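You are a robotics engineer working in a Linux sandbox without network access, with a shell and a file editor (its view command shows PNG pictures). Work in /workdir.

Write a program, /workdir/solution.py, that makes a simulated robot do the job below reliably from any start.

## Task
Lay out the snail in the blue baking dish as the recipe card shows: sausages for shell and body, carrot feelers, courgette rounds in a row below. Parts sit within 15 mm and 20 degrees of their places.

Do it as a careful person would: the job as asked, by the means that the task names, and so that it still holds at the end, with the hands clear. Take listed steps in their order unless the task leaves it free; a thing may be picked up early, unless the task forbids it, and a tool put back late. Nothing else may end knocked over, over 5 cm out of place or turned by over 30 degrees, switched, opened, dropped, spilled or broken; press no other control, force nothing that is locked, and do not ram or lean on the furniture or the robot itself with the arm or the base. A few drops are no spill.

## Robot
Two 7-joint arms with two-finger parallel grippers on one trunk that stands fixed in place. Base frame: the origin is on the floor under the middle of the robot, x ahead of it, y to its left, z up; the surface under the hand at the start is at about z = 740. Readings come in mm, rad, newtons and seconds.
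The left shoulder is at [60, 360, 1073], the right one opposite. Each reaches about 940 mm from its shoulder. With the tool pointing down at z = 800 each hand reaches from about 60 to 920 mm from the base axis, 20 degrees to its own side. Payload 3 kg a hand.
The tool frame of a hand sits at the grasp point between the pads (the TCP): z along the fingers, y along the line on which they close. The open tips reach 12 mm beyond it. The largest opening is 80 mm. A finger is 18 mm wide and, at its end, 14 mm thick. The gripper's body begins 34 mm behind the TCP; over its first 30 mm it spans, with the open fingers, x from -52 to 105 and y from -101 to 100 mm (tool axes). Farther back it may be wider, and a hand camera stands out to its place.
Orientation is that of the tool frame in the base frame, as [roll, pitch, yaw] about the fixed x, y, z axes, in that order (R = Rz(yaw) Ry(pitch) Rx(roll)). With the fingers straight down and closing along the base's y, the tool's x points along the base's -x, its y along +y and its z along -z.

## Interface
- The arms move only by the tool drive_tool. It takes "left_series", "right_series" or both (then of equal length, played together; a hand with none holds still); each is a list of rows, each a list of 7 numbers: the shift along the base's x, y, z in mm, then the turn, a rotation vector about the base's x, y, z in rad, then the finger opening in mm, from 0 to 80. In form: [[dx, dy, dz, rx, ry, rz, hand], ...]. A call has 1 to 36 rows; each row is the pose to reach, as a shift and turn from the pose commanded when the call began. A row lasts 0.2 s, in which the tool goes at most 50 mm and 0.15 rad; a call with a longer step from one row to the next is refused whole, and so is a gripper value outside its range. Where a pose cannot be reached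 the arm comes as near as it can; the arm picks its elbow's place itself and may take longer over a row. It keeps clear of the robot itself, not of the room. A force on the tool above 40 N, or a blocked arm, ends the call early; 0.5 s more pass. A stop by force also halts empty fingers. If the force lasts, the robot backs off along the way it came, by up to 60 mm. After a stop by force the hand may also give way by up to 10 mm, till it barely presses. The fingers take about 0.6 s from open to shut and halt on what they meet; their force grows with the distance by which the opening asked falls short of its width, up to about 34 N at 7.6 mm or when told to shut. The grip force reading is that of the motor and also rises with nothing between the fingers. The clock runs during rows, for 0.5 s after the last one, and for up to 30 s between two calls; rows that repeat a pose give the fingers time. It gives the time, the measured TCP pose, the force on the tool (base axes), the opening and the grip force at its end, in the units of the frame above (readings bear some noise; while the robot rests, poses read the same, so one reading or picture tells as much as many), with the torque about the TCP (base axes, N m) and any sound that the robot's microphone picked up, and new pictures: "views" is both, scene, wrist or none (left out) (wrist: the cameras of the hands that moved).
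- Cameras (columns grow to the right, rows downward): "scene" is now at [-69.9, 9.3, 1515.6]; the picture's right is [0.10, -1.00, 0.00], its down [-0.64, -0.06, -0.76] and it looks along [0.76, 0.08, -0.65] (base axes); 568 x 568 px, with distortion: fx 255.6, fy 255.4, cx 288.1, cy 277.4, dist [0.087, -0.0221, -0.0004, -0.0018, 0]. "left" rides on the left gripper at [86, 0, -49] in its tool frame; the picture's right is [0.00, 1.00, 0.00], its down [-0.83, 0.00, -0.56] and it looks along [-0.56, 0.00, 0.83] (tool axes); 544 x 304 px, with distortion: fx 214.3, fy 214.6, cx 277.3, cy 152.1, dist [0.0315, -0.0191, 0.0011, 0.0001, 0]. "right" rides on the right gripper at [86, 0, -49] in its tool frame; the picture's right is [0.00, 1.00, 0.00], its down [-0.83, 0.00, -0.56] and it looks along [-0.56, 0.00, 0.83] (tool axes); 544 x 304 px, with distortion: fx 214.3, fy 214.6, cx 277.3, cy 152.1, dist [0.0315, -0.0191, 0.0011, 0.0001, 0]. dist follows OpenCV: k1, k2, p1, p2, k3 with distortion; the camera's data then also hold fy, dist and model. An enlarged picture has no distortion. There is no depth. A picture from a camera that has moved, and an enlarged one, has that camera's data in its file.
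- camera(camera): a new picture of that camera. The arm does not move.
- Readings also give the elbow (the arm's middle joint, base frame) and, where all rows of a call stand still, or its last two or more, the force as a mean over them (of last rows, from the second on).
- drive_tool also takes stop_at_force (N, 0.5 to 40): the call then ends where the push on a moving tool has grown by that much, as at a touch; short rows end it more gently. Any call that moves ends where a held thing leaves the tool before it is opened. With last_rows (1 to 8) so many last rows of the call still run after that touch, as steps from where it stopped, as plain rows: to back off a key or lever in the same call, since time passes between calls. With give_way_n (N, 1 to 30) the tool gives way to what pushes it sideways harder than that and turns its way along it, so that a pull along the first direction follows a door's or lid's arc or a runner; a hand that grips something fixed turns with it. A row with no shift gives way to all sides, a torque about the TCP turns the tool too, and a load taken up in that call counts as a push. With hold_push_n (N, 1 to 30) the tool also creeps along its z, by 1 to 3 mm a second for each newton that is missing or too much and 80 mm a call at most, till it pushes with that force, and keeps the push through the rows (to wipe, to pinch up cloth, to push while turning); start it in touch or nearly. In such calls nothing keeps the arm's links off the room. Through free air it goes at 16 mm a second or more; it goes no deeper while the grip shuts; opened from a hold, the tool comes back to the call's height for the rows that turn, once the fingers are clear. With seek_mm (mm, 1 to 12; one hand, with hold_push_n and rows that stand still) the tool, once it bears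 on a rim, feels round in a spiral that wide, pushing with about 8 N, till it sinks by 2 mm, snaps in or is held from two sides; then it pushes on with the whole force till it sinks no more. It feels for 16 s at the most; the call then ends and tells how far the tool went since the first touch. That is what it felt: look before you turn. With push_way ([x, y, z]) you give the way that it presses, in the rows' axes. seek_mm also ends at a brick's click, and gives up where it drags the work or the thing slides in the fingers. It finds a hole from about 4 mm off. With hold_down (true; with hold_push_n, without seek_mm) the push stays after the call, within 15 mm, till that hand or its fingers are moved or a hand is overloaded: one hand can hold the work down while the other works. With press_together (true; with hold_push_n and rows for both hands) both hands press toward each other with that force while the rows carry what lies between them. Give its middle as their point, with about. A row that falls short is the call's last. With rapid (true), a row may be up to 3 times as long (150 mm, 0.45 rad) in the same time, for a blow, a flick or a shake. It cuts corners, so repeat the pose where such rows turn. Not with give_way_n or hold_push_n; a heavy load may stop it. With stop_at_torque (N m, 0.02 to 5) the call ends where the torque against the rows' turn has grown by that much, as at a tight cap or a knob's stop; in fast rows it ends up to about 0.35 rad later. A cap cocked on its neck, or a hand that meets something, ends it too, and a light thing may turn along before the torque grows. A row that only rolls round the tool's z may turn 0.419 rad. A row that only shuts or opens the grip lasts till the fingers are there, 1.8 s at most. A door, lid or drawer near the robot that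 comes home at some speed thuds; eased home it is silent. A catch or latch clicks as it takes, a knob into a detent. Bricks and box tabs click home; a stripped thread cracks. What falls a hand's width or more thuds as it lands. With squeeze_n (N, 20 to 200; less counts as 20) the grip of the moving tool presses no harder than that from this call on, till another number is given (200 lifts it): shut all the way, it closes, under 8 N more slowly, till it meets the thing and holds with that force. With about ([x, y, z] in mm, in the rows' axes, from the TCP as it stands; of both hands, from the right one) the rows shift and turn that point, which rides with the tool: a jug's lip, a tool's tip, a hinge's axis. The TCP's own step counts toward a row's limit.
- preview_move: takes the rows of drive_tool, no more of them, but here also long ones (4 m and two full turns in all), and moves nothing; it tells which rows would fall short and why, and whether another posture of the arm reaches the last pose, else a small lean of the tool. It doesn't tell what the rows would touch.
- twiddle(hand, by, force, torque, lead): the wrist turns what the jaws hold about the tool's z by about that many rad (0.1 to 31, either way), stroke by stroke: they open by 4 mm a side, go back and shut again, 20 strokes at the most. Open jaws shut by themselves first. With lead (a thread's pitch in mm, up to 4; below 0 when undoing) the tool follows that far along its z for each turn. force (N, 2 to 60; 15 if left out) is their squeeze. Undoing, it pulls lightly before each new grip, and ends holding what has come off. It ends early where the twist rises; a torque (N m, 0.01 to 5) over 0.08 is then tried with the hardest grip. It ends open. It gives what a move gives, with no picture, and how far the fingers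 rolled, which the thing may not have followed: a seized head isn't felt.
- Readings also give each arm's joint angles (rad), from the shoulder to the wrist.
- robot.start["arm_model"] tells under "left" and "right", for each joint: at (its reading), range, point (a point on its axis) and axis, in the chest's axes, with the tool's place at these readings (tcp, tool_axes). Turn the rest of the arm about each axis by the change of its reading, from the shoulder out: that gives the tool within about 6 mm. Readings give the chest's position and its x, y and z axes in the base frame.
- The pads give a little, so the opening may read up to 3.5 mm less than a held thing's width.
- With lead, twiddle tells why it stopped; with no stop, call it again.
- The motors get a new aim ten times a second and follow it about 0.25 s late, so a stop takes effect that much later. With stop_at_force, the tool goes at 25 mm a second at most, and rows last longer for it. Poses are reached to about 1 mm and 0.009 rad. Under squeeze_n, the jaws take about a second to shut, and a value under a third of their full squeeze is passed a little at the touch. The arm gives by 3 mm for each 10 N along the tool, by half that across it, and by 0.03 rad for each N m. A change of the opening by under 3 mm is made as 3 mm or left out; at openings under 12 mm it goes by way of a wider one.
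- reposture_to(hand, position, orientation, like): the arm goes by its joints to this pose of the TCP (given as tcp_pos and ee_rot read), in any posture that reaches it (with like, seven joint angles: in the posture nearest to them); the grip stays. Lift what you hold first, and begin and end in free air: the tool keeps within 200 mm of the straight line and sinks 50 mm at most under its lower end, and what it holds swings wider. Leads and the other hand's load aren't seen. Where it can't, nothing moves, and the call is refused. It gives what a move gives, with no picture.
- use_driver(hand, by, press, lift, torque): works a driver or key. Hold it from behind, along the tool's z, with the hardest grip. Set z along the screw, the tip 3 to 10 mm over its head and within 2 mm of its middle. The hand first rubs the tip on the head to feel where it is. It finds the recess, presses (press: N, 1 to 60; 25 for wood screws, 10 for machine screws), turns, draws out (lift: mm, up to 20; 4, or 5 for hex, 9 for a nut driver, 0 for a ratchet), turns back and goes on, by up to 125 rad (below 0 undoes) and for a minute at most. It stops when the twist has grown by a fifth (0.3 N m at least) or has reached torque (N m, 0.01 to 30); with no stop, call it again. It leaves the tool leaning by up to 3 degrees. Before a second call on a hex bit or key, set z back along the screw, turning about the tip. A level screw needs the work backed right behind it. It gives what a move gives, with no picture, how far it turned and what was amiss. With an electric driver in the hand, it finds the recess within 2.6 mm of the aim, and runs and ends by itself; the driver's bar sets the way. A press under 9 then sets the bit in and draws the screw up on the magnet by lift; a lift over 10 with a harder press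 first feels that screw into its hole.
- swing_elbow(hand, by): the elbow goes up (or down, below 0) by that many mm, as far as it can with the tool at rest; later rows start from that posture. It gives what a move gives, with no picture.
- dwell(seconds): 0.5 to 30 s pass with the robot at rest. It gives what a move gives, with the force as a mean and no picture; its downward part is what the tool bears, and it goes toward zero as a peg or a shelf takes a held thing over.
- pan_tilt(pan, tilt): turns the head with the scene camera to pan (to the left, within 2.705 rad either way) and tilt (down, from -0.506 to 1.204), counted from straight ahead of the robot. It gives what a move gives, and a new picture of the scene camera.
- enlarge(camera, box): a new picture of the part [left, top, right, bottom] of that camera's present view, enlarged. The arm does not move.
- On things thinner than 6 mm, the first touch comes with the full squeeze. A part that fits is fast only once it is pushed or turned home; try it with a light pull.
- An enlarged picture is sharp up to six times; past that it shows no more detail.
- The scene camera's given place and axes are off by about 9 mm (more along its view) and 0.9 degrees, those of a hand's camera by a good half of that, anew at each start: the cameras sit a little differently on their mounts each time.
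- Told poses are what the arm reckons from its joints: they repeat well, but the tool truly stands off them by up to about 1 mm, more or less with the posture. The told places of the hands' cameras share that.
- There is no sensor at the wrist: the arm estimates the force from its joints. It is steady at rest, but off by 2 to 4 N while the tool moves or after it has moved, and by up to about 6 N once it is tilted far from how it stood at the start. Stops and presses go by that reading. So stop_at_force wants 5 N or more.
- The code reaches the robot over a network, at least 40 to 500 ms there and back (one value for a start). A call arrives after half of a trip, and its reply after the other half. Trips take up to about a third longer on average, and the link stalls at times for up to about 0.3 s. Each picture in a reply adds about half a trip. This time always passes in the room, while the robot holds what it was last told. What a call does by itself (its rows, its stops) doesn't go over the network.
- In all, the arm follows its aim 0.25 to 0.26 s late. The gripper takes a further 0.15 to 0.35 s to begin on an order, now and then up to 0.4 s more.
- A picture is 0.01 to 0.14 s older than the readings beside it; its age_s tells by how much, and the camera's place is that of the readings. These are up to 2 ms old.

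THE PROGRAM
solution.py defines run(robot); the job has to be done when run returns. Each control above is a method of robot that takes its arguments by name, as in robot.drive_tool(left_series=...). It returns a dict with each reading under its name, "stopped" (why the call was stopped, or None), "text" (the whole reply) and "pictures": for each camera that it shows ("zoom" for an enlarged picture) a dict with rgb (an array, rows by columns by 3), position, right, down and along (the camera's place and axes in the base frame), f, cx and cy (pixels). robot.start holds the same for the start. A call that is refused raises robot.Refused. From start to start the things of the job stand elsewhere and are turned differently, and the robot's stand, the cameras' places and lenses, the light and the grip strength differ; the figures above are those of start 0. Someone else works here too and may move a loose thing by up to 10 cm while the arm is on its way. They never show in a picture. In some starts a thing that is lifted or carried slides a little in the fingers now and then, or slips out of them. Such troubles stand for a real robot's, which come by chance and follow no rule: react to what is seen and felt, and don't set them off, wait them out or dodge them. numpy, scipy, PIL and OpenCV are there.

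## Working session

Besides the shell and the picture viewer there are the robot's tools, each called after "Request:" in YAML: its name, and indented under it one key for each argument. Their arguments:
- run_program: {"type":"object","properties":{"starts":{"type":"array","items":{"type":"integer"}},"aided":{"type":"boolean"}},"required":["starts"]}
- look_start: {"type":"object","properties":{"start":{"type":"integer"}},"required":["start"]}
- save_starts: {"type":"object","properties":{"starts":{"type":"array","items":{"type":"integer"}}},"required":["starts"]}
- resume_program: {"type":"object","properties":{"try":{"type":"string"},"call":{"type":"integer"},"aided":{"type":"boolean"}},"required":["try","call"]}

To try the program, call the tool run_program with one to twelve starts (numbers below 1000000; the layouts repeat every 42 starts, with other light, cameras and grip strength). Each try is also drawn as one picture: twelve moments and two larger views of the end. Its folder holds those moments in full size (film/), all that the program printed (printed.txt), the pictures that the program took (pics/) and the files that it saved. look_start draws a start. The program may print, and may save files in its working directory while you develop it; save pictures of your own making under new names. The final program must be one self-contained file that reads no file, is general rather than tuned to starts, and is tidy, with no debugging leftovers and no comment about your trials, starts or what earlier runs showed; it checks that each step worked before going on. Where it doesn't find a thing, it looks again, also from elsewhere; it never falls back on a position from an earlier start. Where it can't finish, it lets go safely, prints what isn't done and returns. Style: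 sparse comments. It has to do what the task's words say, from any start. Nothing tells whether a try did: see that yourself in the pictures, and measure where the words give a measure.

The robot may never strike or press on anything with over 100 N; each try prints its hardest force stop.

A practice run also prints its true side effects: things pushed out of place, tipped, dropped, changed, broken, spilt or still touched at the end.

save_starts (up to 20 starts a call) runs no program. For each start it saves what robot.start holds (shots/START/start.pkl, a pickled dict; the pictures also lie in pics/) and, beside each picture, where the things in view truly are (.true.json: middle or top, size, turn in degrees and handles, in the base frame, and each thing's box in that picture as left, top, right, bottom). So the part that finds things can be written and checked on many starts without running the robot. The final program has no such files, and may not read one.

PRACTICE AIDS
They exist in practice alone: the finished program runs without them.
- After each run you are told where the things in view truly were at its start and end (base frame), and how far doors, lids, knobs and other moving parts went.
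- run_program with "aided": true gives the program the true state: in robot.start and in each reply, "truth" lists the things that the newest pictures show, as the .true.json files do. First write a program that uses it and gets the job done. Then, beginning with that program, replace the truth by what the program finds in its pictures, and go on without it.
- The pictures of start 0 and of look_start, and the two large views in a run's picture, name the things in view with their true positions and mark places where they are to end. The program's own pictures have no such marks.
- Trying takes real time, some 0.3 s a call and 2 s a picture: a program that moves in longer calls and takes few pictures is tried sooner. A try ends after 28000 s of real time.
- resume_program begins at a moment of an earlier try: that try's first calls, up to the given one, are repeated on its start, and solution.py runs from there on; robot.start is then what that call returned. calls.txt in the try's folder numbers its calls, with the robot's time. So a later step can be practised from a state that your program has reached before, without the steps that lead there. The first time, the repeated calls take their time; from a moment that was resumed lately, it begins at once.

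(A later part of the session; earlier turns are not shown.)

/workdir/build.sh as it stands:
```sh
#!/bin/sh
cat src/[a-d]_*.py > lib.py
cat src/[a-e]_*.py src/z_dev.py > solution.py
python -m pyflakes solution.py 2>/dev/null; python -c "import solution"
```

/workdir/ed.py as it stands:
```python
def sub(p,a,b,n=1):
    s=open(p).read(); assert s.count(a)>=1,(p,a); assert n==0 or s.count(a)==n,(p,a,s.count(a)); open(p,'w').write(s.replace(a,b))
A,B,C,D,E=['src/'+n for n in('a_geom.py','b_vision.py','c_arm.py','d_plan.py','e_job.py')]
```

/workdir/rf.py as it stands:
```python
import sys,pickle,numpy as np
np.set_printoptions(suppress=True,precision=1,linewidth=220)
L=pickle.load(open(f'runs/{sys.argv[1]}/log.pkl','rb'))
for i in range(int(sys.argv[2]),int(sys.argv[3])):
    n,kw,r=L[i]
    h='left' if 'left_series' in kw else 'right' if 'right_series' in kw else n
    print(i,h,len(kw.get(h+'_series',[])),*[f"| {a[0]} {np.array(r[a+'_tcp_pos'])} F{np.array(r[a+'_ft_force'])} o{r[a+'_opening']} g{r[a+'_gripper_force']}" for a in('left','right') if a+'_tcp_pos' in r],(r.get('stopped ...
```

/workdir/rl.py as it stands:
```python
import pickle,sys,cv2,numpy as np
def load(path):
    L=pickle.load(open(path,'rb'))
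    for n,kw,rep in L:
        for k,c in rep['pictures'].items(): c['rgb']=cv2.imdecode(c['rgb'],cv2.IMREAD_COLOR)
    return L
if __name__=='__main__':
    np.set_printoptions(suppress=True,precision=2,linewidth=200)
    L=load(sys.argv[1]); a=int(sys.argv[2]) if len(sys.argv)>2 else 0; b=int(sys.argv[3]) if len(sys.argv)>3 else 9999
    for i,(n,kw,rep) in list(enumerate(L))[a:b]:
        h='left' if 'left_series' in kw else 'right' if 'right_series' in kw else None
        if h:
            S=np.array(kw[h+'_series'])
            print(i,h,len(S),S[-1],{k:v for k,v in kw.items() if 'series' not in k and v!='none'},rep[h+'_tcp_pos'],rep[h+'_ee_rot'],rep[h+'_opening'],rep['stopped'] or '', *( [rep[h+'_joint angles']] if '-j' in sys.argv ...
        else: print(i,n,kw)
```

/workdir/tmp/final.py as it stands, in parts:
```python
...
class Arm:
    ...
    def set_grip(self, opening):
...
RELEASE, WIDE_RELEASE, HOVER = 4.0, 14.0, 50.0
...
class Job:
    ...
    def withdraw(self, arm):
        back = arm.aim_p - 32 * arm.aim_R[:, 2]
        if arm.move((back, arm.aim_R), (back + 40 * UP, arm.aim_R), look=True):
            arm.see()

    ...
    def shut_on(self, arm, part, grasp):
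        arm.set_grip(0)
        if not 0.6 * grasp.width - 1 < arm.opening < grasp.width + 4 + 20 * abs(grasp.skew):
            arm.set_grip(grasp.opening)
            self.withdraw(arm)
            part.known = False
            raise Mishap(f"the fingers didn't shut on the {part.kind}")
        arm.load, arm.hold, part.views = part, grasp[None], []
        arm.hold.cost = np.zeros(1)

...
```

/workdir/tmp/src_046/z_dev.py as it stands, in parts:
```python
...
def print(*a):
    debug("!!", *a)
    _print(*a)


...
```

```bash
cd /workdir; export OMP_NUM_THREADS=1; for s in 126 132; do echo "== $s"; grep -B4 -A5 "!! Trouble" runs/047_start$s/debug.txt | cut -c1-170; done; python - <<'E'
import rl
for s in (126,132):
    L=rl.load(f'runs/047_start{s}/log.pkl')
    for i,l in enumerate(L):
        r=l[2]
        if isinstance(r,dict) and r.get('stopped') and 'as much as' not in r['stopped']: print(s,i,r['stopped'][:120])
E
grep -h "turn over\|drag" runs/047_*/debug.txt | cut -c1-140
```

```text
== 126
[63]   right takes round [ 829.8 -332.2  759. ] tilt 0 cost 0.8 direct True lean 14
[78]   left takes horseshoe [740.1 324.8 761. ] tilt 0 cost 0.2 direct True lean 0
[85]   left takes tight [489.8 474.9 752.6] tilt 54 cost 4.5 direct False lean 14
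[89]    opening 17.6 for 49.7
[92] !! Trouble: the fingers didn't shut on the tight.
[95] ('tight', -24.0, 34.8, -90) try 2
[95]   left takes tight [481.3 487.3 752. ] tilt 45 cost 4.3 direct False lean 8
[98]    opening 46.4 for 51.5
[98]    relay costs [2.3 2.5 2.9 2.7 2.5 2.5]
[100]    set-down stop [0.2 0.5 1.9] 
== 132
[85]   left takes horseshoe [799.7 224.7 761. ] tilt 0 cost 0.2 direct True lean 0
[92]   right takes tight [481.9 198.7 754.4] tilt 41 cost 4.2 direct False lean 9
[97]    opening 44.5 for 49.8
[97]    relay costs [2.  2.1 2.5 2.1 2.1 2.1]
[98] !! Trouble: the right hand didn't get there: stopped in row 2 (right hand): the held thing left the tool; the commanded pose is now the measured one.
[103] ('tight', -24.0, 34.8, -90) try 2
[103]   right takes tight [479.7 195.2 754.1] tilt 51 cost 7.8 direct False lean 16
[107]    opening 46.9 for 51.6
[107]    relay costs [2.5 2.7 2.7 2.7 2.7 2.8]
[111]    track tight [550.9 209.2 761. ] known True 4.8 0.01
126 90 stopped in row 1 (left hand): the force on the tool passed its limit at 54 N (the readings are from after the stop); the
132 98 stopped in row 2 (right hand): the held thing left the tool; the commanded pose is now the measured one
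[122]   turn over long [694.  -36.2 767. ] cost 1.3 right [-24.3 -11.1   5.9]
[133]   drag long [907.6 494.2 749. ] -88 now 1000.0 cost 2.6 by [20. 20.  0.] 16
[118]   drag long [857.  268.9 749. ] 90 now 1000.0 cost 2.0 by [10. 50.  0.] -24
[136]   drag short [485.4 330.3 749. ] 90 now 9.1 cost 1.7 by [-20.  30.  -0.] 24
[180]   drag straight [ 861.7 -165.8  749. ] 98 now 1000.0 cost 2.4 by [ 20. -40.   0.] -48
```

```bash
cd /workdir; export OMP_NUM_THREADS=1; python rl.py runs/047_start126/log.pkl 86 93 | cut -c1-200; python rf.py 047_start126 86 93 | cut -c1-75; python rl.py runs/047_start132/log.pkl 93 100 | cut -c1-200;python rf.py 047_start132 93 100 | cut -c1-14,72-140;  python - <<'E'
import rl,cv2,numpy as np
ims=[]
for s,idx in ((126,range(86,93)),(132,range(93,100))):
    L=rl.load(f'runs/047_start{s}/log.pkl'); row=[]
    for i in idx:
        for k,c in L[i][2].get('pictures',{}).items(): row.append(cv2.putText(c['rgb'].copy(),f'{s} {i}',(4,16),0,0.6,(255,255,0),2))
    ims.append(np.hstack((row+row)[:2]))
cv2.imwrite('tmp/b.png',np.vstack(ims)[...,::-1])
E
```

```text
86 left 24 [-178.13  288.57  -19.4    -0.27    0.07    2.37   63.68] {} [510.2, 434.1, 824.7] [3.109, 0.218, 2.344] 63.6 
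87 left 6 [-29.71  48.37 -10.9   -0.09   0.03   0.39  63.68] {'views': 'wrist'} [480.4, 483.4, 813.3] [-3.072, 0.248, 2.758] 63.6 
88 left 4 [ 10.2   -7.89 -48.18   0.     0.    -0.    63.68] {'stop_at_force': 8} [490.8, 475.0, 765.0] [-3.079, 0.244, 2.756] 63.6 
89 left 1 [-0.05  0.09  0.09 -0.    0.   -0.    0.  ] {'squeeze_n': 20} [490.1, 475.5, 765.9] [-3.077, 0.239, 2.754] 17.6 
90 left 1 [ 0.16 -0.06 -0.18 -0.   -0.    0.   63.68] {'squeeze_n': 20} [491.1, 475.4, 766.7] [-3.081, 0.237, 2.758] 54.2 stopped in row 1 (left hand): the force on the tool passed its limit at 54 N (
91 left 1 [ 0.    0.    0.    0.    0.   -0.   63.68] {'squeeze_n': 20} [491.1, 475.3, 766.7] [-3.081, 0.237, 2.758] 64.0 
92 left 4 [-6.23  4.63 71.05  0.    0.   -0.   63.68] {'views': 'wrist'} [484.6, 479.6, 837.8] [-3.081, 0.237, 2.758] 64.0 
86 left 24 | l [510.2 434.1 824.7] F[-0.1  1.  -0.5] o63.6 g0.1 | r [ 589.7
87 left 6 | l [480.4 483.4 813.3] F[-1.1  1.3  1.5] o63.6 g0.0 | r [ 589.7 
88 left 4 | l [490.8 475.  765. ] F[-1.2  0.   2.7] o63.6 g0.0 | r [ 589.8 
89 left 1 | l [490.1 475.5 765.9] F[-4.1  1.5  5.8] o17.6 g15.8 | r [ 589.6
90 left 1 | l [491.1 475.4 766.7] F[-2.7  0.2  0.5] o54.2 g0.0 | r [ 589.8 
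91 left 1 | l [491.1 475.3 766.7] F[-2.7  0.1  0.5] o64.0 g0.2 | r [ 589.7 
92 left 4 | l [484.6 479.6 837.8] F[-1.7  1.7 -1.4] o64.0 g0.1 | r [ 589.7 
93 left 22 [-74.84 389.47 126.04  -0.     0.     2.38  24.1 ] {} [614.6, 436.8, 969.6] [3.138, 0.0, 2.384] 23.8 
94 left 8 [-24.02 123.72  40.19  -0.     0.     0.76  24.1 ] {} [590.0, 559.5, 1010.4] [-3.14, 0.0, 3.136] 23.8 
95 right 26 [-113.23  755.   -195.78    0.03   -0.16    1.63   63.79] {'views': 'wrist'} [477.0, 195.0, 814.4] [-3.049, 0.124, -1.504] 63.5 
96 right 4 [  3.83   6.8  -49.13  -0.     0.     0.    63.79] {'stop_at_force': 8} [480.9, 202.0, 765.2] [-3.049, 0.124, -1.504] 63.5 
97 right 1 [-0.05 -0.07 -0.06 -0.    0.    0.    0.  ] {'squeeze_n': 20} [480.6, 202.2, 766.3] [-3.056, 0.119, -1.502] 44.5 
98 right 22 [42.27 27.05 57.42 -0.5  -0.4   1.44  0.  ] {'views': 'wrist'} [480.5, 201.8, 819.2] [-3.054, 0.12, -1.499] 5.9 stopped in row 2 (right hand): the held thing left the tool; the commanded p
99 right 1 [ 0.  0.  0. -0.  0.  0.  0.] {'squeeze_n': 20} [480.7, 201.7, 819.0] [-3.054, 0.12, -1.498] 0.0 
93 left 22 | l90.1 -559.9 1009.6] F[-0.2  1.3 -0.2] o41.4 g0.1  
94 left 8 | l  590.  -559.7 1009.7] F[-0.8  1.4 -1.5] o41.4 g0.1  
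95 right 26 |  [477.  195.  814.4] F[1.2 0.9 0.1] o63.5 g0.0  
96 right 4 | l[480.9 202.  765.2] F[ 0.   0.3 -0.1] o63.5 g0.1  
97 right 1 | l[480.6 202.2 766.3] F[-0.6 -0.4  2.5] o44.5 g18.3  
98 right 22 |  [480.5 201.8 819.2] F[0.2 0.6 0.8] o5.9 g0.1 stopped in row 2 (right
99 right 1 | l[480.7 201.7 819. ] F[0.7 1.3 0.8] o0.0 g7.0  
```

View /workdir/tmp/b.png

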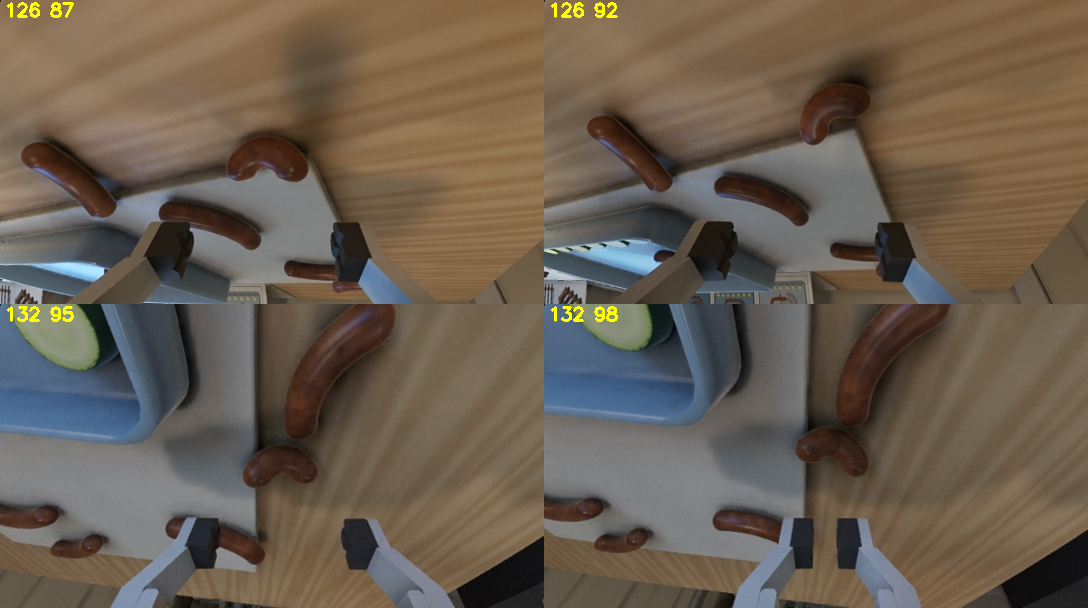

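```bash
cd /workdir; export OMP_NUM_THREADS=1; python - <<'E'
from ed import *
sub(E,'''            arm.set_grip(grasp.opening)
            self.withdraw(arm)
''','''            arm.set_grip(min(grasp.opening, arm.opening + WIDE_RELEASE))
            self.withdraw(arm)
''')
E
./build.sh
```

```text
(no output)
```

Request:
run_program:
  starts: [146,149,150,151,152,153,154,155,168,216]

```text
start 146: the program ran to its end; ended at 760 s after 225 calls; force stops 0; side effects: none; picture: runs/048_start146/film.png
truly, at the start (base frame, mm): tight curled sausage middle [484.0, 140.0, 749.0], turned -84.0 degrees; horseshoe sausage middle [794.0, 229.0, 761.0], turned 5.0 degrees; short curved sausage middle [469.0, 211.0, 753.0], turned 146.0 degrees; short curved sausage middle [887.0, 317.0, 749.0], turned -120.0 degrees; long curved sausage middle [736.0, 339.0, 761.0], turned 29.0 degrees; long curved sausage middle [516.0, 348.0, 761.0], turned 174.0 degrees; straight sausage middle [518.0, -402.0, 761.0], turned -156.0 degrees; straight sausage middle [868.0, -437.0, 749.0], turned -74.0 degrees; carrot stick middle [676.0, -270.0, 758.0], turned 51.0 degrees; carrot stick middle [770.0, -376.0, 758.0], turned 114.0 degrees; courgette round middle [735.0, -275.0, 759.0], turned -90.0 degrees; courgette round middle [757.0, -466.0, 756.0], turned 13.0 degrees; courgette round middle [650.0, -420.0, 759.0], turned 105.0 degrees; courgette round middle [670.0, -347.0, 759.0], turned 60.0 degrees; courgette round middle [466.0, -151.0, 747.0], turned -179.0 degrees; courgette round middle [493.0, -285.0, 756.0], turned -56.0 degrees
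truly, at the end (base frame, mm): tight curled sausage middle [705.0, -5.0, 767.0], turned -179.0 degrees; horseshoe sausage middle [688.0, 35.0, 767.0], turned -2.0 degrees; short curved sausage middle [742.0, -30.0, 767.0], turned -135.0 degrees; short curved sausage middle [668.0, -30.0, 767.0], turned 135.0 degrees; long curved sausage middle [739.0, 58.0, 767.0], turned -45.0 degrees; long curved sausage middle [639.0, 60.0, 767.0], turned 45.0 degrees; straight sausage middle [620.0, -43.0, 767.0], turned -90.0 degrees; straight sausage middle [659.0, -116.0, 767.0], turned 158.0 degrees; carrot stick middle [743.0, -116.0, 764.0], turned 18.0 degrees; carrot stick middle [732.0, -167.0, 764.0], turned -40.0 degrees; courgette round middle [578.0, -30.0, 765.0], turned -83.0 degrees; courgette round middle [575.0, 120.0, 765.0], turned -134.0 degrees; courgette round middle [574.0, 72.0, 765.0], turned -62.0 degrees; courgette round middle [578.0, 19.0, 765.0], turned -113.0 degrees; courgette round middle [576.0, -179.0, 765.0], turned 45.0 degrees; courgette round middle [576.0, -79.0, 765.0], turned -94.0 degrees
Trouble: something seems to have moved.
The snail is laid out.

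start 149: the program ran to its end; ended at 828 s after 245 calls; force stops 0; side effects: none; picture: runs/048_start149/film.png
truly, at the start (base frame, mm): tight curled sausage middle [456.0, 331.0, 749.0], turned 94.0 degrees; horseshoe sausage middle [740.0, 275.0, 761.0], turned 0.0 degrees; short curved sausage middle [604.0, 387.0, 761.0], turned -88.0 degrees; short curved sausage middle [846.0, 414.0, 758.0], turned 40.0 degrees; long curved sausage middle [696.0, 378.0, 761.0], turned -19.0 degrees; long curved sausage middle [515.0, 467.0, 754.0], turned -163.0 degrees; straight sausage middle [514.0, -335.0, 761.0], turned -106.0 degrees; straight sausage middle [723.0, -373.0, 761.0], turned -143.0 degrees; carrot stick middle [856.0, -374.0, 754.0], turned 2.0 degrees; carrot stick middle [784.0, -245.0, 758.0], turned -90.0 degrees; courgette round middle [735.0, -225.0, 759.0], turned -90.0 degrees; courgette round middle [735.0, -297.0, 759.0], turned -40.0 degrees; courgette round middle [670.0, -225.0, 759.0], turned 10.0 degrees; courgette round middle [857.0, -288.0, 753.0], turned 150.0 degrees; courgette round middle [606.0, -299.0, 759.0], turned 110.0 degrees; courgette round middle [463.0, -162.0, 747.0], turned -107.0 degrees
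truly, at the end (base frame, mm): tight curled sausage middle [705.0, 45.0, 767.0], turned 180.0 degrees; horseshoe sausage middle [688.0, 86.0, 767.0], turned -2.0 degrees; short curved sausage middle [740.0, 20.0, 767.0], turned -137.0 degrees; short curved sausage middle [667.0, 21.0, 767.0], turned 135.0 degrees; long curved sausage middle [737.0, 109.0, 767.0], turned -44.0 degrees; long curved sausage middle [638.0, 111.0, 767.0], turned 44.0 degrees; straight sausage middle [619.0, 8.0, 767.0], turned -90.0 degrees; straight sausage middle [659.0, -65.0, 767.0], turned 158.0 degrees; carrot stick middle [732.0, -116.0, 764.0], turned -40.0 degrees; carrot stick middle [741.0, -65.0, 764.0], turned -162.0 degrees; courgette round middle [577.0, 20.0, 765.0], turned -71.0 degrees; courgette round middle [577.0, 120.0, 765.0], turned 36.0 degrees; courgette round middle [577.0, -30.0, 765.0], turned 31.0 degrees; courgette round middle [575.0, 171.0, 765.0], turned 97.0 degrees; courgette round middle [572.0, 73.0, 765.0], turned -52.0 degrees; courgette round middle [577.0, -79.0, 765.0], turned 91.0 degrees
The snail is laid out.

start 150: the program ran to its end; ended at 718 s after 227 calls; force stops 0; side effects: none; picture: runs/048_start150/film.png
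truly, at the start (base frame, mm): tight curled sausage middle [578.0, 312.0, 761.0], turned -70.0 degrees; horseshoe sausage middle [799.0, 385.0, 761.0], turned -141.0 degrees; short curved sausage middle [670.0, 406.0, 761.0], turned -31.0 degrees; short curved sausage middle [726.0, 493.0, 761.0], turned -97.0 degrees; long curved sausage middle [903.0, 390.0, 753.0], turned -95.0 degrees; long curved sausage middle [532.0, 439.0, 758.0], turned -162.0 degrees; straight sausage middle [599.0, -307.0, 761.0], turned 11.0 degrees; straight sausage middle [790.0, -322.0, 761.0], turned 0.0 degrees; carrot stick middle [841.0, -201.0, 758.0], turned 138.0 degrees; carrot stick middle [701.0, -355.0, 758.0], turned 94.0 degrees; courgette round middle [783.0, -375.0, 753.0], turned -165.0 degrees; courgette round middle [851.0, -370.0, 754.0], turned -3.0 degrees; courgette round middle [793.0, -267.0, 759.0], turned -110.0 degrees; courgette round middle [718.0, -275.0, 759.0], turned -22.0 degrees; courgette round middle [532.0, -91.0, 753.0], turned 66.0 degrees; courgette round middle [602.0, -162.0, 759.0], turned -97.0 degrees
truly, at the end (base frame, mm): tight curled sausage middle [752.0, 95.0, 767.0], turned 180.0 degrees; horseshoe sausage middle [739.0, 135.0, 767.0], turned 0.0 degrees; short curved sausage middle [794.0, 73.0, 767.0], turned -133.0 degrees; short curved sausage middle [715.0, 72.0, 767.0], turned 134.0 degrees; long curved sausage middle [689.0, 159.0, 767.0], turned 44.0 degrees; long curved sausage middle [789.0, 159.0, 767.0], turned -46.0 degrees; straight sausage middle [670.0, 55.0, 767.0], turned 90.0 degrees; straight sausage middle [709.0, -18.0, 767.0], turned -22.0 degrees; carrot stick middle [793.0, -16.0, 764.0], turned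 -162.0 degrees; carrot stick middle [782.0, -67.0, 764.0], turned 140.0 degrees; courgette round middle [624.0, 172.0, 765.0], turned 75.0 degrees; courgette round middle [625.0, 221.0, 765.0], turned -60.0 degrees; courgette round middle [627.0, 121.0, 765.0], turned -35.0 degrees; courgette round middle [625.0, 72.0, 765.0], turned 123.0 degrees; courgette round middle [625.0, -30.0, 765.0], turned 124.0 degrees; courgette round middle [627.0, -78.0, 765.0], turned 63.0 degrees
Trouble: the fingers didn't shut on the long.
The snail is laid out.

start 151: the program ran to its end; ended at 664 s after 194 calls; force stops 0; side effects: none; picture: runs/048_start151/film.png
truly, at the start (base frame, mm): tight curled sausage middle [469.0, 100.0, 749.0], turned -96.0 degrees; horseshoe sausage middle [705.0, 244.0, 761.0], turned -67.0 degrees; short curved sausage middle [540.0, 276.0, 761.0], turned -27.0 degrees; short curved sausage middle [713.0, 384.0, 761.0], turned -168.0 degrees; long curved sausage middle [838.0, 350.0, 761.0], turned 86.0 degrees; long curved sausage middle [536.0, 375.0, 761.0], turned -77.0 degrees; straight sausage middle [545.0, -368.0, 761.0], turned -53.0 degrees; straight sausage middle [740.0, -422.0, 761.0], turned 0.0 degrees; carrot stick middle [814.0, -481.0, 746.0], turned 165.0 degrees; carrot stick middle [684.0, -377.0, 758.0], turned -30.0 degrees; courgette round middle [680.0, -277.0, 759.0], turned 99.0 degrees; courgette round middle [734.0, -468.0, 755.0], turned -101.0 degrees; courgette round middle [847.0, -324.0, 756.0], turned -13.0 degrees; courgette round middle [848.0, -411.0, 756.0], turned 4.0 degrees; courgette round middle [494.0, -21.0, 756.0], turned 88.0 degrees; courgette round middle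 [446.0, -182.0, 747.0], turned 52.0 degrees
truly, at the end (base frame, mm): tight curled sausage middle [705.0, -5.0, 767.0], turned -180.0 degrees; horseshoe sausage middle [689.0, 35.0, 767.0], turned 2.0 degrees; short curved sausage middle [742.0, -29.0, 767.0], turned -136.0 degrees; short curved sausage middle [667.0, -29.0, 767.0], turned 135.0 degrees; long curved sausage middle [736.0, 63.0, 767.0], turned -45.0 degrees; long curved sausage middle [639.0, 60.0, 767.0], turned 44.0 degrees; straight sausage middle [620.0, -43.0, 767.0], turned -90.0 degrees; straight sausage middle [658.0, -115.0, 767.0], turned -22.0 degrees; carrot stick middle [734.0, -167.0, 764.0], turned 140.0 degrees; carrot stick middle [742.0, -115.0, 764.0], turned -162.0 degrees; courgette round middle [577.0, -30.0, 765.0], turned 120.0 degrees; courgette round middle [575.0, 20.0, 765.0], turned 179.0 degrees; courgette round middle [578.0, 69.0, 765.0], turned 103.0 degrees; courgette round middle [575.0, 120.0, 765.0], turned -19.0 degrees; courgette round middle [575.0, -130.0, 765.0], turned 16.0 degrees; courgette round middle [577.0, -80.0, 765.0], turned -148.0 degrees
Trouble: something seems to have moved.
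The snail is laid out.

start 152: the program ran to its end; ended at 909 s after 283 calls; force stops 0; side effects: snail curl0 broken; snail curl2 broken; picture: runs/048_start152/film.png
truly, at the start (base frame, mm): tight curled sausage middle [512.0, 358.0, 749.0], turned 126.0 degrees; horseshoe sausage middle [790.0, 325.0, 761.0], turned 0.0 degrees; short curved sausage middle [508.0, 162.0, 749.0], turned 149.0 degrees; short curved sausage middle [760.0, 437.0, 761.0], turned 151.0 degrees; long curved sausage middle [899.0, 426.0, 755.0], turned -91.0 degrees; long curved sausage middle [586.0, 469.0, 761.0], turned -27.0 degrees; straight sausage middle [570.0, -300.0, 761.0], turned 26.0 degrees; straight sausage middle [823.0, -343.0, 761.0], turned 131.0 degrees; carrot stick middle [897.0, -226.0, 756.0], turned 141.0 degrees; carrot stick middle [850.0, -252.0, 758.0], turned -90.0 degrees; courgette round middle [780.0, -163.0, 759.0], turned -60.0 degrees; courgette round middle [785.0, -247.0, 759.0], turned -40.0 degrees; courgette round middle [713.0, -158.0, 759.0], turned -110.0 degrees; courgette round middle [746.0, -373.0, 754.0], turned 37.0 degrees; courgette round middle [491.0, -180.0, 747.0], turned 156.0 degrees; courgette round middle [680.0, -358.0, 759.0], turned -48.0 degrees
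truly, at the end (base frame, mm): tight curled sausage middle [754.0, 93.0, 767.0], turned -173.0 degrees; horseshoe sausage middle [738.0, 134.0, 767.0], turned 0.0 degrees; short curved sausage middle [715.0, 69.0, 767.0], turned 136.0 degrees; short curved sausage middle [792.0, 71.0, 767.0], turned -134.0 degrees; long curved sausage middle [688.0, 161.0, 767.0], turned 46.0 degrees; long curved sausage middle [787.0, 159.0, 767.0], turned -46.0 degrees; straight sausage middle [666.0, 57.0, 767.0], turned 90.0 degrees; straight sausage middle [706.0, -16.0, 767.0], turned -22.0 degrees; carrot stick middle [785.0, -73.0, 764.0], turned 140.0 degrees; carrot stick middle [790.0, -17.0, 764.0], turned -162.0 degrees; courgette round middle [626.0, 19.0, 765.0], turned 49.0 degrees; courgette round middle [626.0, 120.0, 765.0], turned 40.0 degrees; courgette round middle [624.0, -80.0, 765.0], turned 1.0 degrees; courgette round middle [628.0, 218.0, 765.0], turned 103.0 degrees; courgette round middle [623.0, 71.0, 765.0], turned 128.0 degrees; courgette round middle [627.0, 169.0, 765.0], turned -104.0 degrees
The snail is laid out.

start 153: the program ran to its end; ended at 743 s after 216 calls; force stops 0; side effects: none; picture: runs/048_start153/film.png
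truly, at the start (base frame, mm): tight curled sausage middle [578.0, 263.0, 761.0], turned -162.0 degrees; horseshoe sausage middle [790.0, 275.0, 761.0], turned 0.0 degrees; short curved sausage middle [586.0, 347.0, 761.0], turned -14.0 degrees; short curved sausage middle [828.0, 442.0, 761.0], turned -80.0 degrees; long curved sausage middle [710.0, 440.0, 761.0], turned 26.0 degrees; long curved sausage middle [675.0, 319.0, 761.0], turned 69.0 degrees; straight sausage middle [565.0, -357.0, 761.0], turned 10.0 degrees; straight sausage middle [754.0, -375.0, 761.0], turned -180.0 degrees; carrot stick middle [908.0, -291.0, 746.0], turned 96.0 degrees; carrot stick middle [878.0, -373.0, 758.0], turned -133.0 degrees; courgette round middle [785.0, -225.0, 759.0], turned -90.0 degrees; courgette round middle [820.0, -302.0, 759.0], turned -130.0 degrees; courgette round middle [720.0, -225.0, 759.0], turned 10.0 degrees; courgette round middle [725.0, -318.0, 759.0], turned 125.0 degrees; courgette round middle [543.0, -119.0, 756.0], turned 41.0 degrees; courgette round middle [655.0, -297.0, 759.0], turned 160.0 degrees
truly, at the end (base frame, mm): tight curled sausage middle [751.0, 42.0, 767.0], turned -178.0 degrees; horseshoe sausage middle [738.0, 84.0, 767.0], turned 0.0 degrees; short curved sausage middle [792.0, 20.0, 767.0], turned -136.0 degrees; short curved sausage middle [717.0, 18.0, 767.0], turned 136.0 degrees; long curved sausage middle [688.0, 110.0, 767.0], turned 44.0 degrees; long curved sausage middle [788.0, 108.0, 767.0], turned -45.0 degrees; straight sausage middle [668.0, 7.0, 767.0], turned 90.0 degrees; straight sausage middle [708.0, -66.0, 767.0], turned 158.0 degrees; carrot stick middle [781.0, -117.0, 764.0], turned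 -40.0 degrees; carrot stick middle [791.0, -66.0, 764.0], turned -162.0 degrees; courgette round middle [627.0, 20.0, 765.0], turned -87.0 degrees; courgette round middle [624.0, 170.0, 765.0], turned 39.0 degrees; courgette round middle [626.0, -78.0, 765.0], turned 129.0 degrees; courgette round middle [623.0, 122.0, 765.0], turned 49.0 degrees; courgette round middle [625.0, -130.0, 765.0], turned 79.0 degrees; courgette round middle [627.0, 70.0, 765.0], turned -114.0 degrees
The snail is laid out.

start 154: the program ran to its end; ended at 716 s after 199 calls; force stops 0; side effects: none; picture: runs/048_start154/film.png
truly, at the start (base frame, mm): tight curled sausage middle [453.0, 106.0, 749.0], turned -147.0 degrees; horseshoe sausage middle [707.0, 208.0, 761.0], turned -13.0 degrees; short curved sausage middle [484.0, 194.0, 749.0], turned -97.0 degrees; short curved sausage middle [773.0, 351.0, 761.0], turned 28.0 degrees; long curved sausage middle [854.0, 259.0, 758.0], turned 175.0 degrees; long curved sausage middle [508.0, 418.0, 749.0], turned 176.0 degrees; straight sausage middle [517.0, -414.0, 761.0], turned 157.0 degrees; straight sausage middle [758.0, -470.0, 759.0], turned -67.0 degrees; carrot stick middle [846.0, -278.0, 756.0], turned 43.0 degrees; carrot stick middle [682.0, -459.0, 758.0], turned -175.0 degrees; courgette round middle [838.0, -453.0, 759.0], turned 142.0 degrees; courgette round middle [764.0, -379.0, 759.0], turned -2.0 degrees; courgette round middle [709.0, -279.0, 759.0], turned -120.0 degrees; courgette round middle [670.0, -347.0, 759.0], turned 60.0 degrees; courgette round middle [464.0, -242.0, 747.0], turned 127.0 degrees; courgette round middle [532.0, -277.0, 759.0], turned -72.0 degrees
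truly, at the end (base frame, mm): tight curled sausage middle [699.0, -7.0, 767.0], turned 179.0 degrees; horseshoe sausage middle [688.0, 34.0, 767.0], turned -3.0 degrees; short curved sausage middle [667.0, -33.0, 767.0], turned 136.0 degrees; short curved sausage middle [742.0, -28.0, 767.0], turned -135.0 degrees; long curved sausage middle [737.0, 58.0, 767.0], turned -44.0 degrees; long curved sausage middle [640.0, 62.0, 767.0], turned 46.0 degrees; straight sausage middle [617.0, -42.0, 767.0], turned -90.0 degrees; straight sausage middle [659.0, -114.0, 767.0], turned -22.0 degrees; carrot stick middle [731.0, -166.0, 764.0], turned -40.0 degrees; carrot stick middle [742.0, -115.0, 764.0], turned -162.0 degrees; courgette round middle [575.0, 120.0, 765.0], turned -148.0 degrees; courgette round middle [572.0, 72.0, 765.0], turned 99.0 degrees; courgette round middle [572.0, -27.0, 765.0], turned 124.0 degrees; courgette round middle [576.0, 20.0, 765.0], turned 142.0 degrees; courgette round middle [576.0, -80.0, 765.0], turned 164.0 degrees; courgette round middle [577.0, -130.0, 765.0], turned -53.0 degrees
The snail is laid out.

start 155: the program ran to its end; ended at 687 s after 194 calls; force stops 0; side effects: none; picture: runs/048_start155/film.png
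truly, at the start (base frame, mm): tight curled sausage middle [486.0, 209.0, 752.0], turned 88.0 degrees; horseshoe sausage middle [787.0, 319.0, 761.0], turned 146.0 degrees; short curved sausage middle [578.0, 351.0, 761.0], turned 114.0 degrees; short curved sausage middle [666.0, 425.0, 761.0], turned 99.0 degrees; long curved sausage middle [750.0, 402.0, 761.0], turned 0.0 degrees; long curved sausage middle [465.0, 333.0, 754.0], turned 144.0 degrees; straight sausage middle [572.0, -315.0, 761.0], turned 176.0 degrees; straight sausage middle [707.0, -372.0, 758.0], turned -72.0 degrees; carrot stick middle [767.0, -370.0, 754.0], turned 149.0 degrees; carrot stick middle [839.0, -306.0, 758.0], turned 127.0 degrees; courgette round middle [704.0, -163.0, 759.0], turned 110.0 degrees; courgette round middle [741.0, -267.0, 759.0], turned -143.0 degrees; courgette round middle [826.0, -239.0, 759.0], turned -169.0 degrees; courgette round middle [670.0, -247.0, 759.0], turned 60.0 degrees; courgette round middle [563.0, -188.0, 759.0], turned -8.0 degrees; courgette round middle [605.0, -247.0, 759.0], turned 160.0 degrees
truly, at the end (base frame, mm): tight curled sausage middle [706.0, 93.0, 767.0], turned 180.0 degrees; horseshoe sausage middle [689.0, 134.0, 767.0], turned 0.0 degrees; short curved sausage middle [746.0, 69.0, 767.0], turned -133.0 degrees; short curved sausage middle [665.0, 72.0, 767.0], turned 134.0 degrees; long curved sausage middle [737.0, 160.0, 767.0], turned -45.0 degrees; long curved sausage middle [640.0, 159.0, 767.0], turned 45.0 degrees; straight sausage middle [621.0, 57.0, 767.0], turned 90.0 degrees; straight sausage middle [660.0, -17.0, 767.0], turned -22.0 degrees; carrot stick middle [732.0, -70.0, 764.0], turned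 139.0 degrees; carrot stick middle [742.0, -18.0, 764.0], turned 18.0 degrees; courgette round middle [579.0, 20.0, 765.0], turned -136.0 degrees; courgette round middle [574.0, 171.0, 765.0], turned 146.0 degrees; courgette round middle [577.0, 218.0, 765.0], turned -87.0 degrees; courgette round middle [579.0, 118.0, 765.0], turned 139.0 degrees; courgette round middle [576.0, -82.0, 765.0], turned -164.0 degrees; courgette round middle [575.0, 71.0, 765.0], turned -66.0 degrees
Trouble: something seems to have moved.
The snail is laid out.

start 168: the program ran to its end; ended at 569 s after 191 calls; force stops 0; side effects: none; picture: runs/048_start168/film.png
truly, at the start (base frame, mm): tight curled sausage middle [489.0, 474.0, 753.0], turned 84.0 degrees; horseshoe sausage middle [740.0, 325.0, 761.0], turned 0.0 degrees; short curved sausage middle [467.0, 315.0, 753.0], turned 172.0 degrees; short curved sausage middle [795.0, 479.0, 761.0], turned 119.0 degrees; long curved sausage middle [720.0, 453.0, 761.0], turned -104.0 degrees; long curved sausage middle [554.0, 397.0, 761.0], turned 27.0 degrees; straight sausage middle [549.0, -256.0, 761.0], turned -130.0 degrees; straight sausage middle [740.0, -322.0, 761.0], turned 0.0 degrees; carrot stick middle [698.0, -373.0, 754.0], turned 127.0 degrees; carrot stick middle [837.0, -218.0, 758.0], turned 41.0 degrees; courgette round middle [773.0, -173.0, 759.0], turned -43.0 degrees; courgette round middle [634.0, -295.0, 759.0], turned 100.0 degrees; courgette round middle [678.0, -170.0, 759.0], turned 95.0 degrees; courgette round middle [828.0, -332.0, 759.0], turned 49.0 degrees; courgette round middle [605.0, -175.0, 759.0], turned 110.0 degrees; courgette round middle [603.0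, -372.0, 754.0], turned -147.0 degrees
truly, at the end (base frame, mm): tight curled sausage middle [704.0, 93.0, 767.0], turned 177.0 degrees; horseshoe sausage middle [688.0, 133.0, 767.0], turned -1.0 degrees; short curved sausage middle [745.0, 70.0, 767.0], turned -134.0 degrees; short curved sausage middle [665.0, 69.0, 767.0], turned 135.0 degrees; long curved sausage middle [737.0, 157.0, 767.0], turned -44.0 degrees; long curved sausage middle [640.0, 160.0, 767.0], turned 45.0 degrees; straight sausage middle [618.0, 56.0, 767.0], turned -90.0 degrees; straight sausage middle [659.0, -18.0, 767.0], turned -22.0 degrees; carrot stick middle [731.0, -68.0, 764.0], turned 140.0 degrees; carrot stick middle [742.0, -18.0, 764.0], turned 18.0 degrees; courgette round middle [573.0, 70.0, 765.0], turned -170.0 degrees; courgette round middle [577.0, 119.0, 765.0], turned -159.0 degrees; courgette round middle [576.0, -31.0, 765.0], turned -140.0 degrees; courgette round middle [574.0, 218.0, 765.0], turned 145.0 degrees; courgette round middle [575.0, -83.0, 765.0], turned -135.0 degrees; courgette round middle [577.0, 169.0, 765.0], turned 163.0 degrees
Trouble: something seems to have moved.
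The snail is laid out.

start 216: the program ran to its end; ended at 630 s after 192 calls; force stops 0; side effects: none; picture: runs/048_start216/film.png
truly, at the start (base frame, mm): tight curled sausage middle [481.0, 199.0, 754.0], turned 171.0 degrees; horseshoe sausage middle [799.0, 225.0, 761.0], turned 9.0 degrees; short curved sausage middle [465.0, 138.0, 749.0], turned -114.0 degrees; short curved sausage middle [710.0, 362.0, 761.0], turned 26.0 degrees; long curved sausage middle [750.0, 302.0, 761.0], turned 0.0 degrees; long curved sausage middle [533.0, 300.0, 761.0], turned 154.0 degrees; straight sausage middle [556.0, -443.0, 761.0], turned 50.0 degrees; straight sausage middle [798.0, -426.0, 761.0], turned 147.0 degrees; carrot stick middle [800.0, -272.0, 758.0], turned -90.0 degrees; carrot stick middle [833.0, -353.0, 758.0], turned 58.0 degrees; courgette round middle [637.0, -370.0, 759.0], turned -44.0 degrees; courgette round middle [735.0, -347.0, 759.0], turned -40.0 degrees; courgette round middle [659.0, -264.0, 759.0], turned 44.0 degrees; courgette round middle [654.0, -468.0, 755.0], turned -1.0 degrees; courgette round middle [488.0, -184.0, 754.0], turned 159.0 degrees; courgette round middle [472.0, -245.0, 747.0], turned 66.0 degrees
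truly, at the end (base frame, mm): tight curled sausage middle [706.0, -7.0, 767.0], turned -180.0 degrees; horseshoe sausage middle [688.0, 33.0, 767.0], turned -1.0 degrees; short curved sausage middle [666.0, -31.0, 767.0], turned 136.0 degrees; short curved sausage middle [744.0, -32.0, 767.0], turned -137.0 degrees; long curved sausage middle [738.0, 56.0, 767.0], turned -45.0 degrees; long curved sausage middle [639.0, 58.0, 767.0], turned 46.0 degrees; straight sausage middle [620.0, -43.0, 767.0], turned 90.0 degrees; straight sausage middle [660.0, -117.0, 767.0], turned -22.0 degrees; carrot stick middle [742.0, -117.0, 764.0], turned -162.0 degrees; carrot stick middle [731.0, -168.0, 764.0], turned -40.0 degrees; courgette round middle [576.0, 18.0, 765.0], turned -40.0 degrees; courgette round middle [572.0, 71.0, 765.0], turned 60.0 degrees; courgette round middle [576.0, -31.0, 765.0], turned 160.0 degrees; courgette round middle [574.0, 118.0, 765.0], turned -156.0 degrees; courgette round middle [577.0, -131.0, 765.0], turned 101.0 degrees; courgette round middle [577.0, -81.0, 765.0], turned -71.0 degrees
Trouble: the left hand didn't get there: stopped in row 2 (left hand): the held thing left the tool; the commanded pose is now the measured one.
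The snail is laid out.
```

```bash
cd /workdir; export OMP_NUM_THREADS=1; cut -c1-170 runs/048_start152/debug.txt | grep -v "takes round"; cat t_dg.py; python t_dg.py 048_start152; grep -h "turn over" runs/048_*/debug.txt | cut -c1-120
```

```text
[19]    survey: tight [510.3 357.2 749. ] pale 0.27
[19]    survey: short [506.1 161.2 749. ] pale 0.29
[19]    survey: long [896.5 425.2 755.4] pale 0.19
[66]    relay costs [2.  2.1 2.1 2.2 2.2 2.2]
[70] ('round', -150, -95.3, 0) try 2
[75]    held 0.45 [ 0.  -0.3  0. ] [ 4. -0.  0.] 33.1
[75]    aim cost 2.4 shift [ 4.  -2.   1.3]
[86]   left takes horseshoe [788.2 324.1 761. ] tilt 0 cost 0.4 direct True lean 0
[94]   left takes tight [510.3 357.2 749. ] tilt 0 cost 0.4 direct True lean 7
[109]    inspection: tight [741.6 -34.4 767. ] pale 0.51
[109]   turn over tight [741.6 -34.4 767. ] cost 2.3 right [ 4.3 -0.   5.9]
[112]    opening 46.1 for 51.7
[114]    takeover cost 1.5 width 23.3 [602.5  13.4 919.2] [-0.  -1.9  7.9]
[125]    untangle left
[132]    untangle right
[137]    inspection: tight [743.4 -34.7 767. ] pale 0.10
[137] ('tight', -24.0, 34.8, -90) try 2
[137]   left takes tight [743.4 -34.7 767. ] tilt 0 cost 1.5 direct True lean 7
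[141]    opening 42.8 for 51.7
[145]   left takes long [584.  467.8 761. ] tilt 0 cost 2.3 direct True lean 0
[149]    aim cost 1.8 shift [ 4.  4. -0.]
[152]   left takes long [896.5 425.2 755.4] tilt 56 cost 9.0 direct False lean 13
[155]    relay costs [2.7 2.8 2.9 3.1 3.1 3.2]
[159]    track long [739.3 -52.3 767. ] known True 7.5 0.07
[172]    inspection: long [739.3 -44.1 767. ] pale 0.13
[172] ('long', -85.2, -27.5, 135) try 2
[172]   left takes long [739.3 -44.1 767. ] tilt 0 cost 2.5 direct True lean 0
[177]    aim cost 2.1 shift [-2.  6. -0.]
[180]   left takes short [758.9 436.4 761. ] tilt 0 cost 1.5 direct True lean 0
[184]    aim cost 1.5 shift [ 2. -4. -0.]
[187]   right takes short [506.  161.7 749. ] tilt 0 cost 0.4 direct True lean 0
[204]    inspection: short [742.5 -33.8 767. ] pale 0.51
[204]   turn over short [742.5 -33.8 767. ] cost 4.7 left [-24.7  10.4   5.9]
[209]    takeover cost 3.5 width 19.5 [625.8 -14.2 972. ] [ 24.7 -10.4   7.9]
[216]    held 0.33 [-0.   1.1  3. ] [-16.4  -0.4   0. ] 14.8
[216]    aim cost 1.5 shift [0.  0.  3.6]
[220]    untangle right
[226]    untangle left
[231]    inspection: short [745.5 -35.6 767. ] pale 0.10
[231] ('short', -4.4, -0.5, -135) try 2
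[231]   left takes short [745.5 -35.6 767. ] tilt 0 cost 2.4 direct True lean 0
[234]    opening 15.1 for 19.5
[235]    aim cost 2.1 shift [-4. -4. -0.]
[245]   right takes straight [ 568.8 -299.3  761. ] tilt 0 cost 0.2 direct True lean 0
[252]   right takes straight [ 822.3 -342.2  761. ] tilt 0 cost 0.0 direct True lean 0
[260]    track horseshoe [736.  134.1 767. ] known True 3.7 0.01
[260]   right takes carrot [ 849.3 -250.8  758.5] tilt 0 cost 1.4 direct True lean 7
[267]   right takes carrot [ 897.1 -224.4  755. ] tilt 21 cost 6.7 direct True lean 13
[270]    opening 12.2 for 17.1
[272]    set-down stop [-0.4  0.8  2.5] 
[274]    track carrot [781.7 -69.  764.5] known True 3.8 0.01
[283] END ro:0/0 ro:2/0 ro:2/0 ro:2/0 ro:3/0 ro:2/0 ro:4/0 ho:1/0 ti:1/2 lo:6/1 lo:7/1 sh:3/1 sh:6/0 st:1/0 st:2/0 ca:1/1 ca:5/0 DISH 718.2477041303944 69.46420613743625 
[283] !! The snail is laid out.
[283] real 1383 s, cpu 74 s
import sys,pickle,numpy as np,re
np.set_printoptions(suppress=True,precision=1,linewidth=220)
for d in sys.argv[1:]:
    L=pickle.load(open(f'runs/{d}/log.pkl','rb')); txt=open(f'runs/{d}/debug.txt').read()
    kinds=[(int(a),b) for a,b in re.findall(r'\[(\d+)\]   turn over (\w+)',txt)]
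    both=lambda r: r.get('left_gripper_force',0)>8 and r.get('right_gripper_force',0)>8 and min(r['left_opening'],r['right_opening'])>5
    for i in range(1,len(L)-1):
        r,q=L[i][2],L[i-1][2]
        if both(r) and not both(q):
            j=i
            while both(L[j+1][2]): j+=1
            e=L[j][2]; n=L[j+1][2]
            f=lambda r,a,k='_ft_force': np.array(r[a+k])-np.array(q[a+k])
            F=lambda r: np.linalg.norm(f(r,'left')-f(r,'right'))/2
            D=lambda r: np.linalg.norm(f(r,'left','_tcp_pos')-f(r,'right','_tcp_pos'))
            print(d,i,[k for a,k in kinds if a<i][-1],f"F {F(r):.1f} -> {F(e):.1f}  shift {D(r):.1f} -> {D(e):.1f} snap {np.linalg.norm(f(e,'left','_tcp_pos')-f(e,'right','_tcp_pos')-f(n,'left','_tcp_pos')+f(n,'right','_tcp_pos')):.1f} openings",q['left_opening'],q['right_opening'],'|',e['left_opening'],e['right_opening'],'|',n['left_opening'],n['right_opening'])
048_start152 117 tight F 3.5 -> 3.5  shift 1.3 -> 1.3 snap 1.1 openings 34.6 46.1 | 22.7 45.4 | 20.9 60.1
048_start152 212 short F 5.2 -> 5.2  shift 3.5 -> 3.5 snap 3.0 openings 15.8 30.2 | 15.5 16.2 | 28.1 14.8
[144]   turn over short [650.8 -68.7 767. ] cost 6.7 right [-20.8  -8.4   5.9]
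[112]   turn over tight [693.6 -83.1 767. ] cost 2.3 right [ 4.3 -0.   5.9]
[109]   turn over tight [741.6 -34.4 767. ] cost 2.3 right [ 4.3 -0.   5.9]
[204]   turn over short [742.5 -33.8 767. ] cost 4.7 left [-24.7  10.4   5.9]
```

```bash
cd /workdir; export OMP_NUM_THREADS=1; python - <<'E'
import rl,numpy as np
L=rl.load('runs/048_start152/log.pkl')
for i,l in enumerate(L):
    r=l[2]
    if not isinstance(r,dict) or 'left_gripper_force' not in r: continue
    g=max(r['left_gripper_force'],r['right_gripper_force'])
    snd=[k for k in r if 'sound' in k or 'micro' in k]
    t=r.get('text','')
    extra=[ln for ln in t.split('\n') if any(w in ln.lower() for w in('sound','heard','crack','snap','thud','micro'))]
    if g>20 or extra: print(i,round(r['left_gripper_force'],1),round(r['right_gripper_force'],1),extra)
print([round(max(l[2]['left_gripper_force'],l[2]['right_gripper_force']),1) for l in L if isinstance(l[2],dict) and 'left_gripper_force' in l[2] and max(l[2]['left_gripper_force'],l[2]['right_gripper_force'])>10][::4])
E
```

```text
23 0.1 22.1 []
24 0.2 22.4 []
25 0.1 22.3 []
30 0.1 22.2 []
31 0.0 21.5 []
32 0.0 22.1 []
33 0.0 22.2 []
38 0.0 21.6 []
39 0.0 22.6 []
40 0.1 21.8 []
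45 0.0 22.1 []
46 0.2 21.2 []
47 0.0 22.6 []
52 0.0 22.0 []
53 0.1 22.3 []
54 0.1 21.2 []
59 0.1 22.0 []
60 0.1 22.3 []
61 0.1 22.0 []
66 0.1 21.5 []
67 0.0 21.7 []
68 0.1 21.6 []
74 21.6 0.1 []
75 21.9 0.1 []
76 21.9 0.0 []
77 21.9 0.1 []
90 22.4 0.0 []
91 21.6 0.0 []
92 21.9 0.1 []
97 22.5 0.1 []
98 22.1 0.0 []
99 21.3 0.1 []
117 21.9 17.5 []
118 21.7 0.2 []
119 22.1 0.1 []
120 22.2 0.1 []
121 21.8 0.1 []
122 22.2 0.1 []
123 22.2 0.1 []
141 22.3 0.1 []
142 21.9 0.0 []
143 21.5 0.0 []
148 22.4 0.1 []
149 22.2 0.2 []
150 21.8 0.0 []
155 22.1 0.0 []
156 22.0 0.0 []
157 22.0 0.1 []
175 22.2 0.1 []
176 22.1 0.1 []
177 22.4 0.1 []
178 21.7 0.1 []
183 22.2 0.3 []
184 21.9 0.1 []
185 22.0 0.2 []
191 0.1 22.3 []
192 0.1 21.8 []
193 0.0 22.2 []
194 0.1 22.0 []
207 22.1 0.1 []
208 21.3 0.1 []
209 22.3 0.1 []
210 21.5 0.0 []
211 21.7 0.0 []
212 22.2 22.3 []
213 1.8 21.9 []
214 0.1 21.8 []
215 0.0 22.5 []
216 0.1 21.3 []
217 0.0 22.2 []
218 0.0 21.6 []
234 22.0 0.1 []
235 22.2 0.0 []
236 21.7 0.1 []
248 0.0 22.2 []
249 0.0 22.2 []
250 0.0 22.2 []
255 0.1 22.1 []
256 0.0 21.9 []
257 0.0 21.8 []
258 0.0 21.6 []
263 0.0 21.9 []
264 0.0 22.2 []
265 0.1 21.9 []
270 0.1 21.5 []
271 0.1 22.2 []
272 0.1 21.7 []
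[22.1, 21.5, 22.6, 22.6, 22.0, 21.7, 21.9, 21.9, 19.1, 19.2, 22.2, 22.3, 22.2, 22.0, 21.7, 22.3, 22.1, 21.7, 22.5, 22.0, 22.2, 21.8, 21.9]
```

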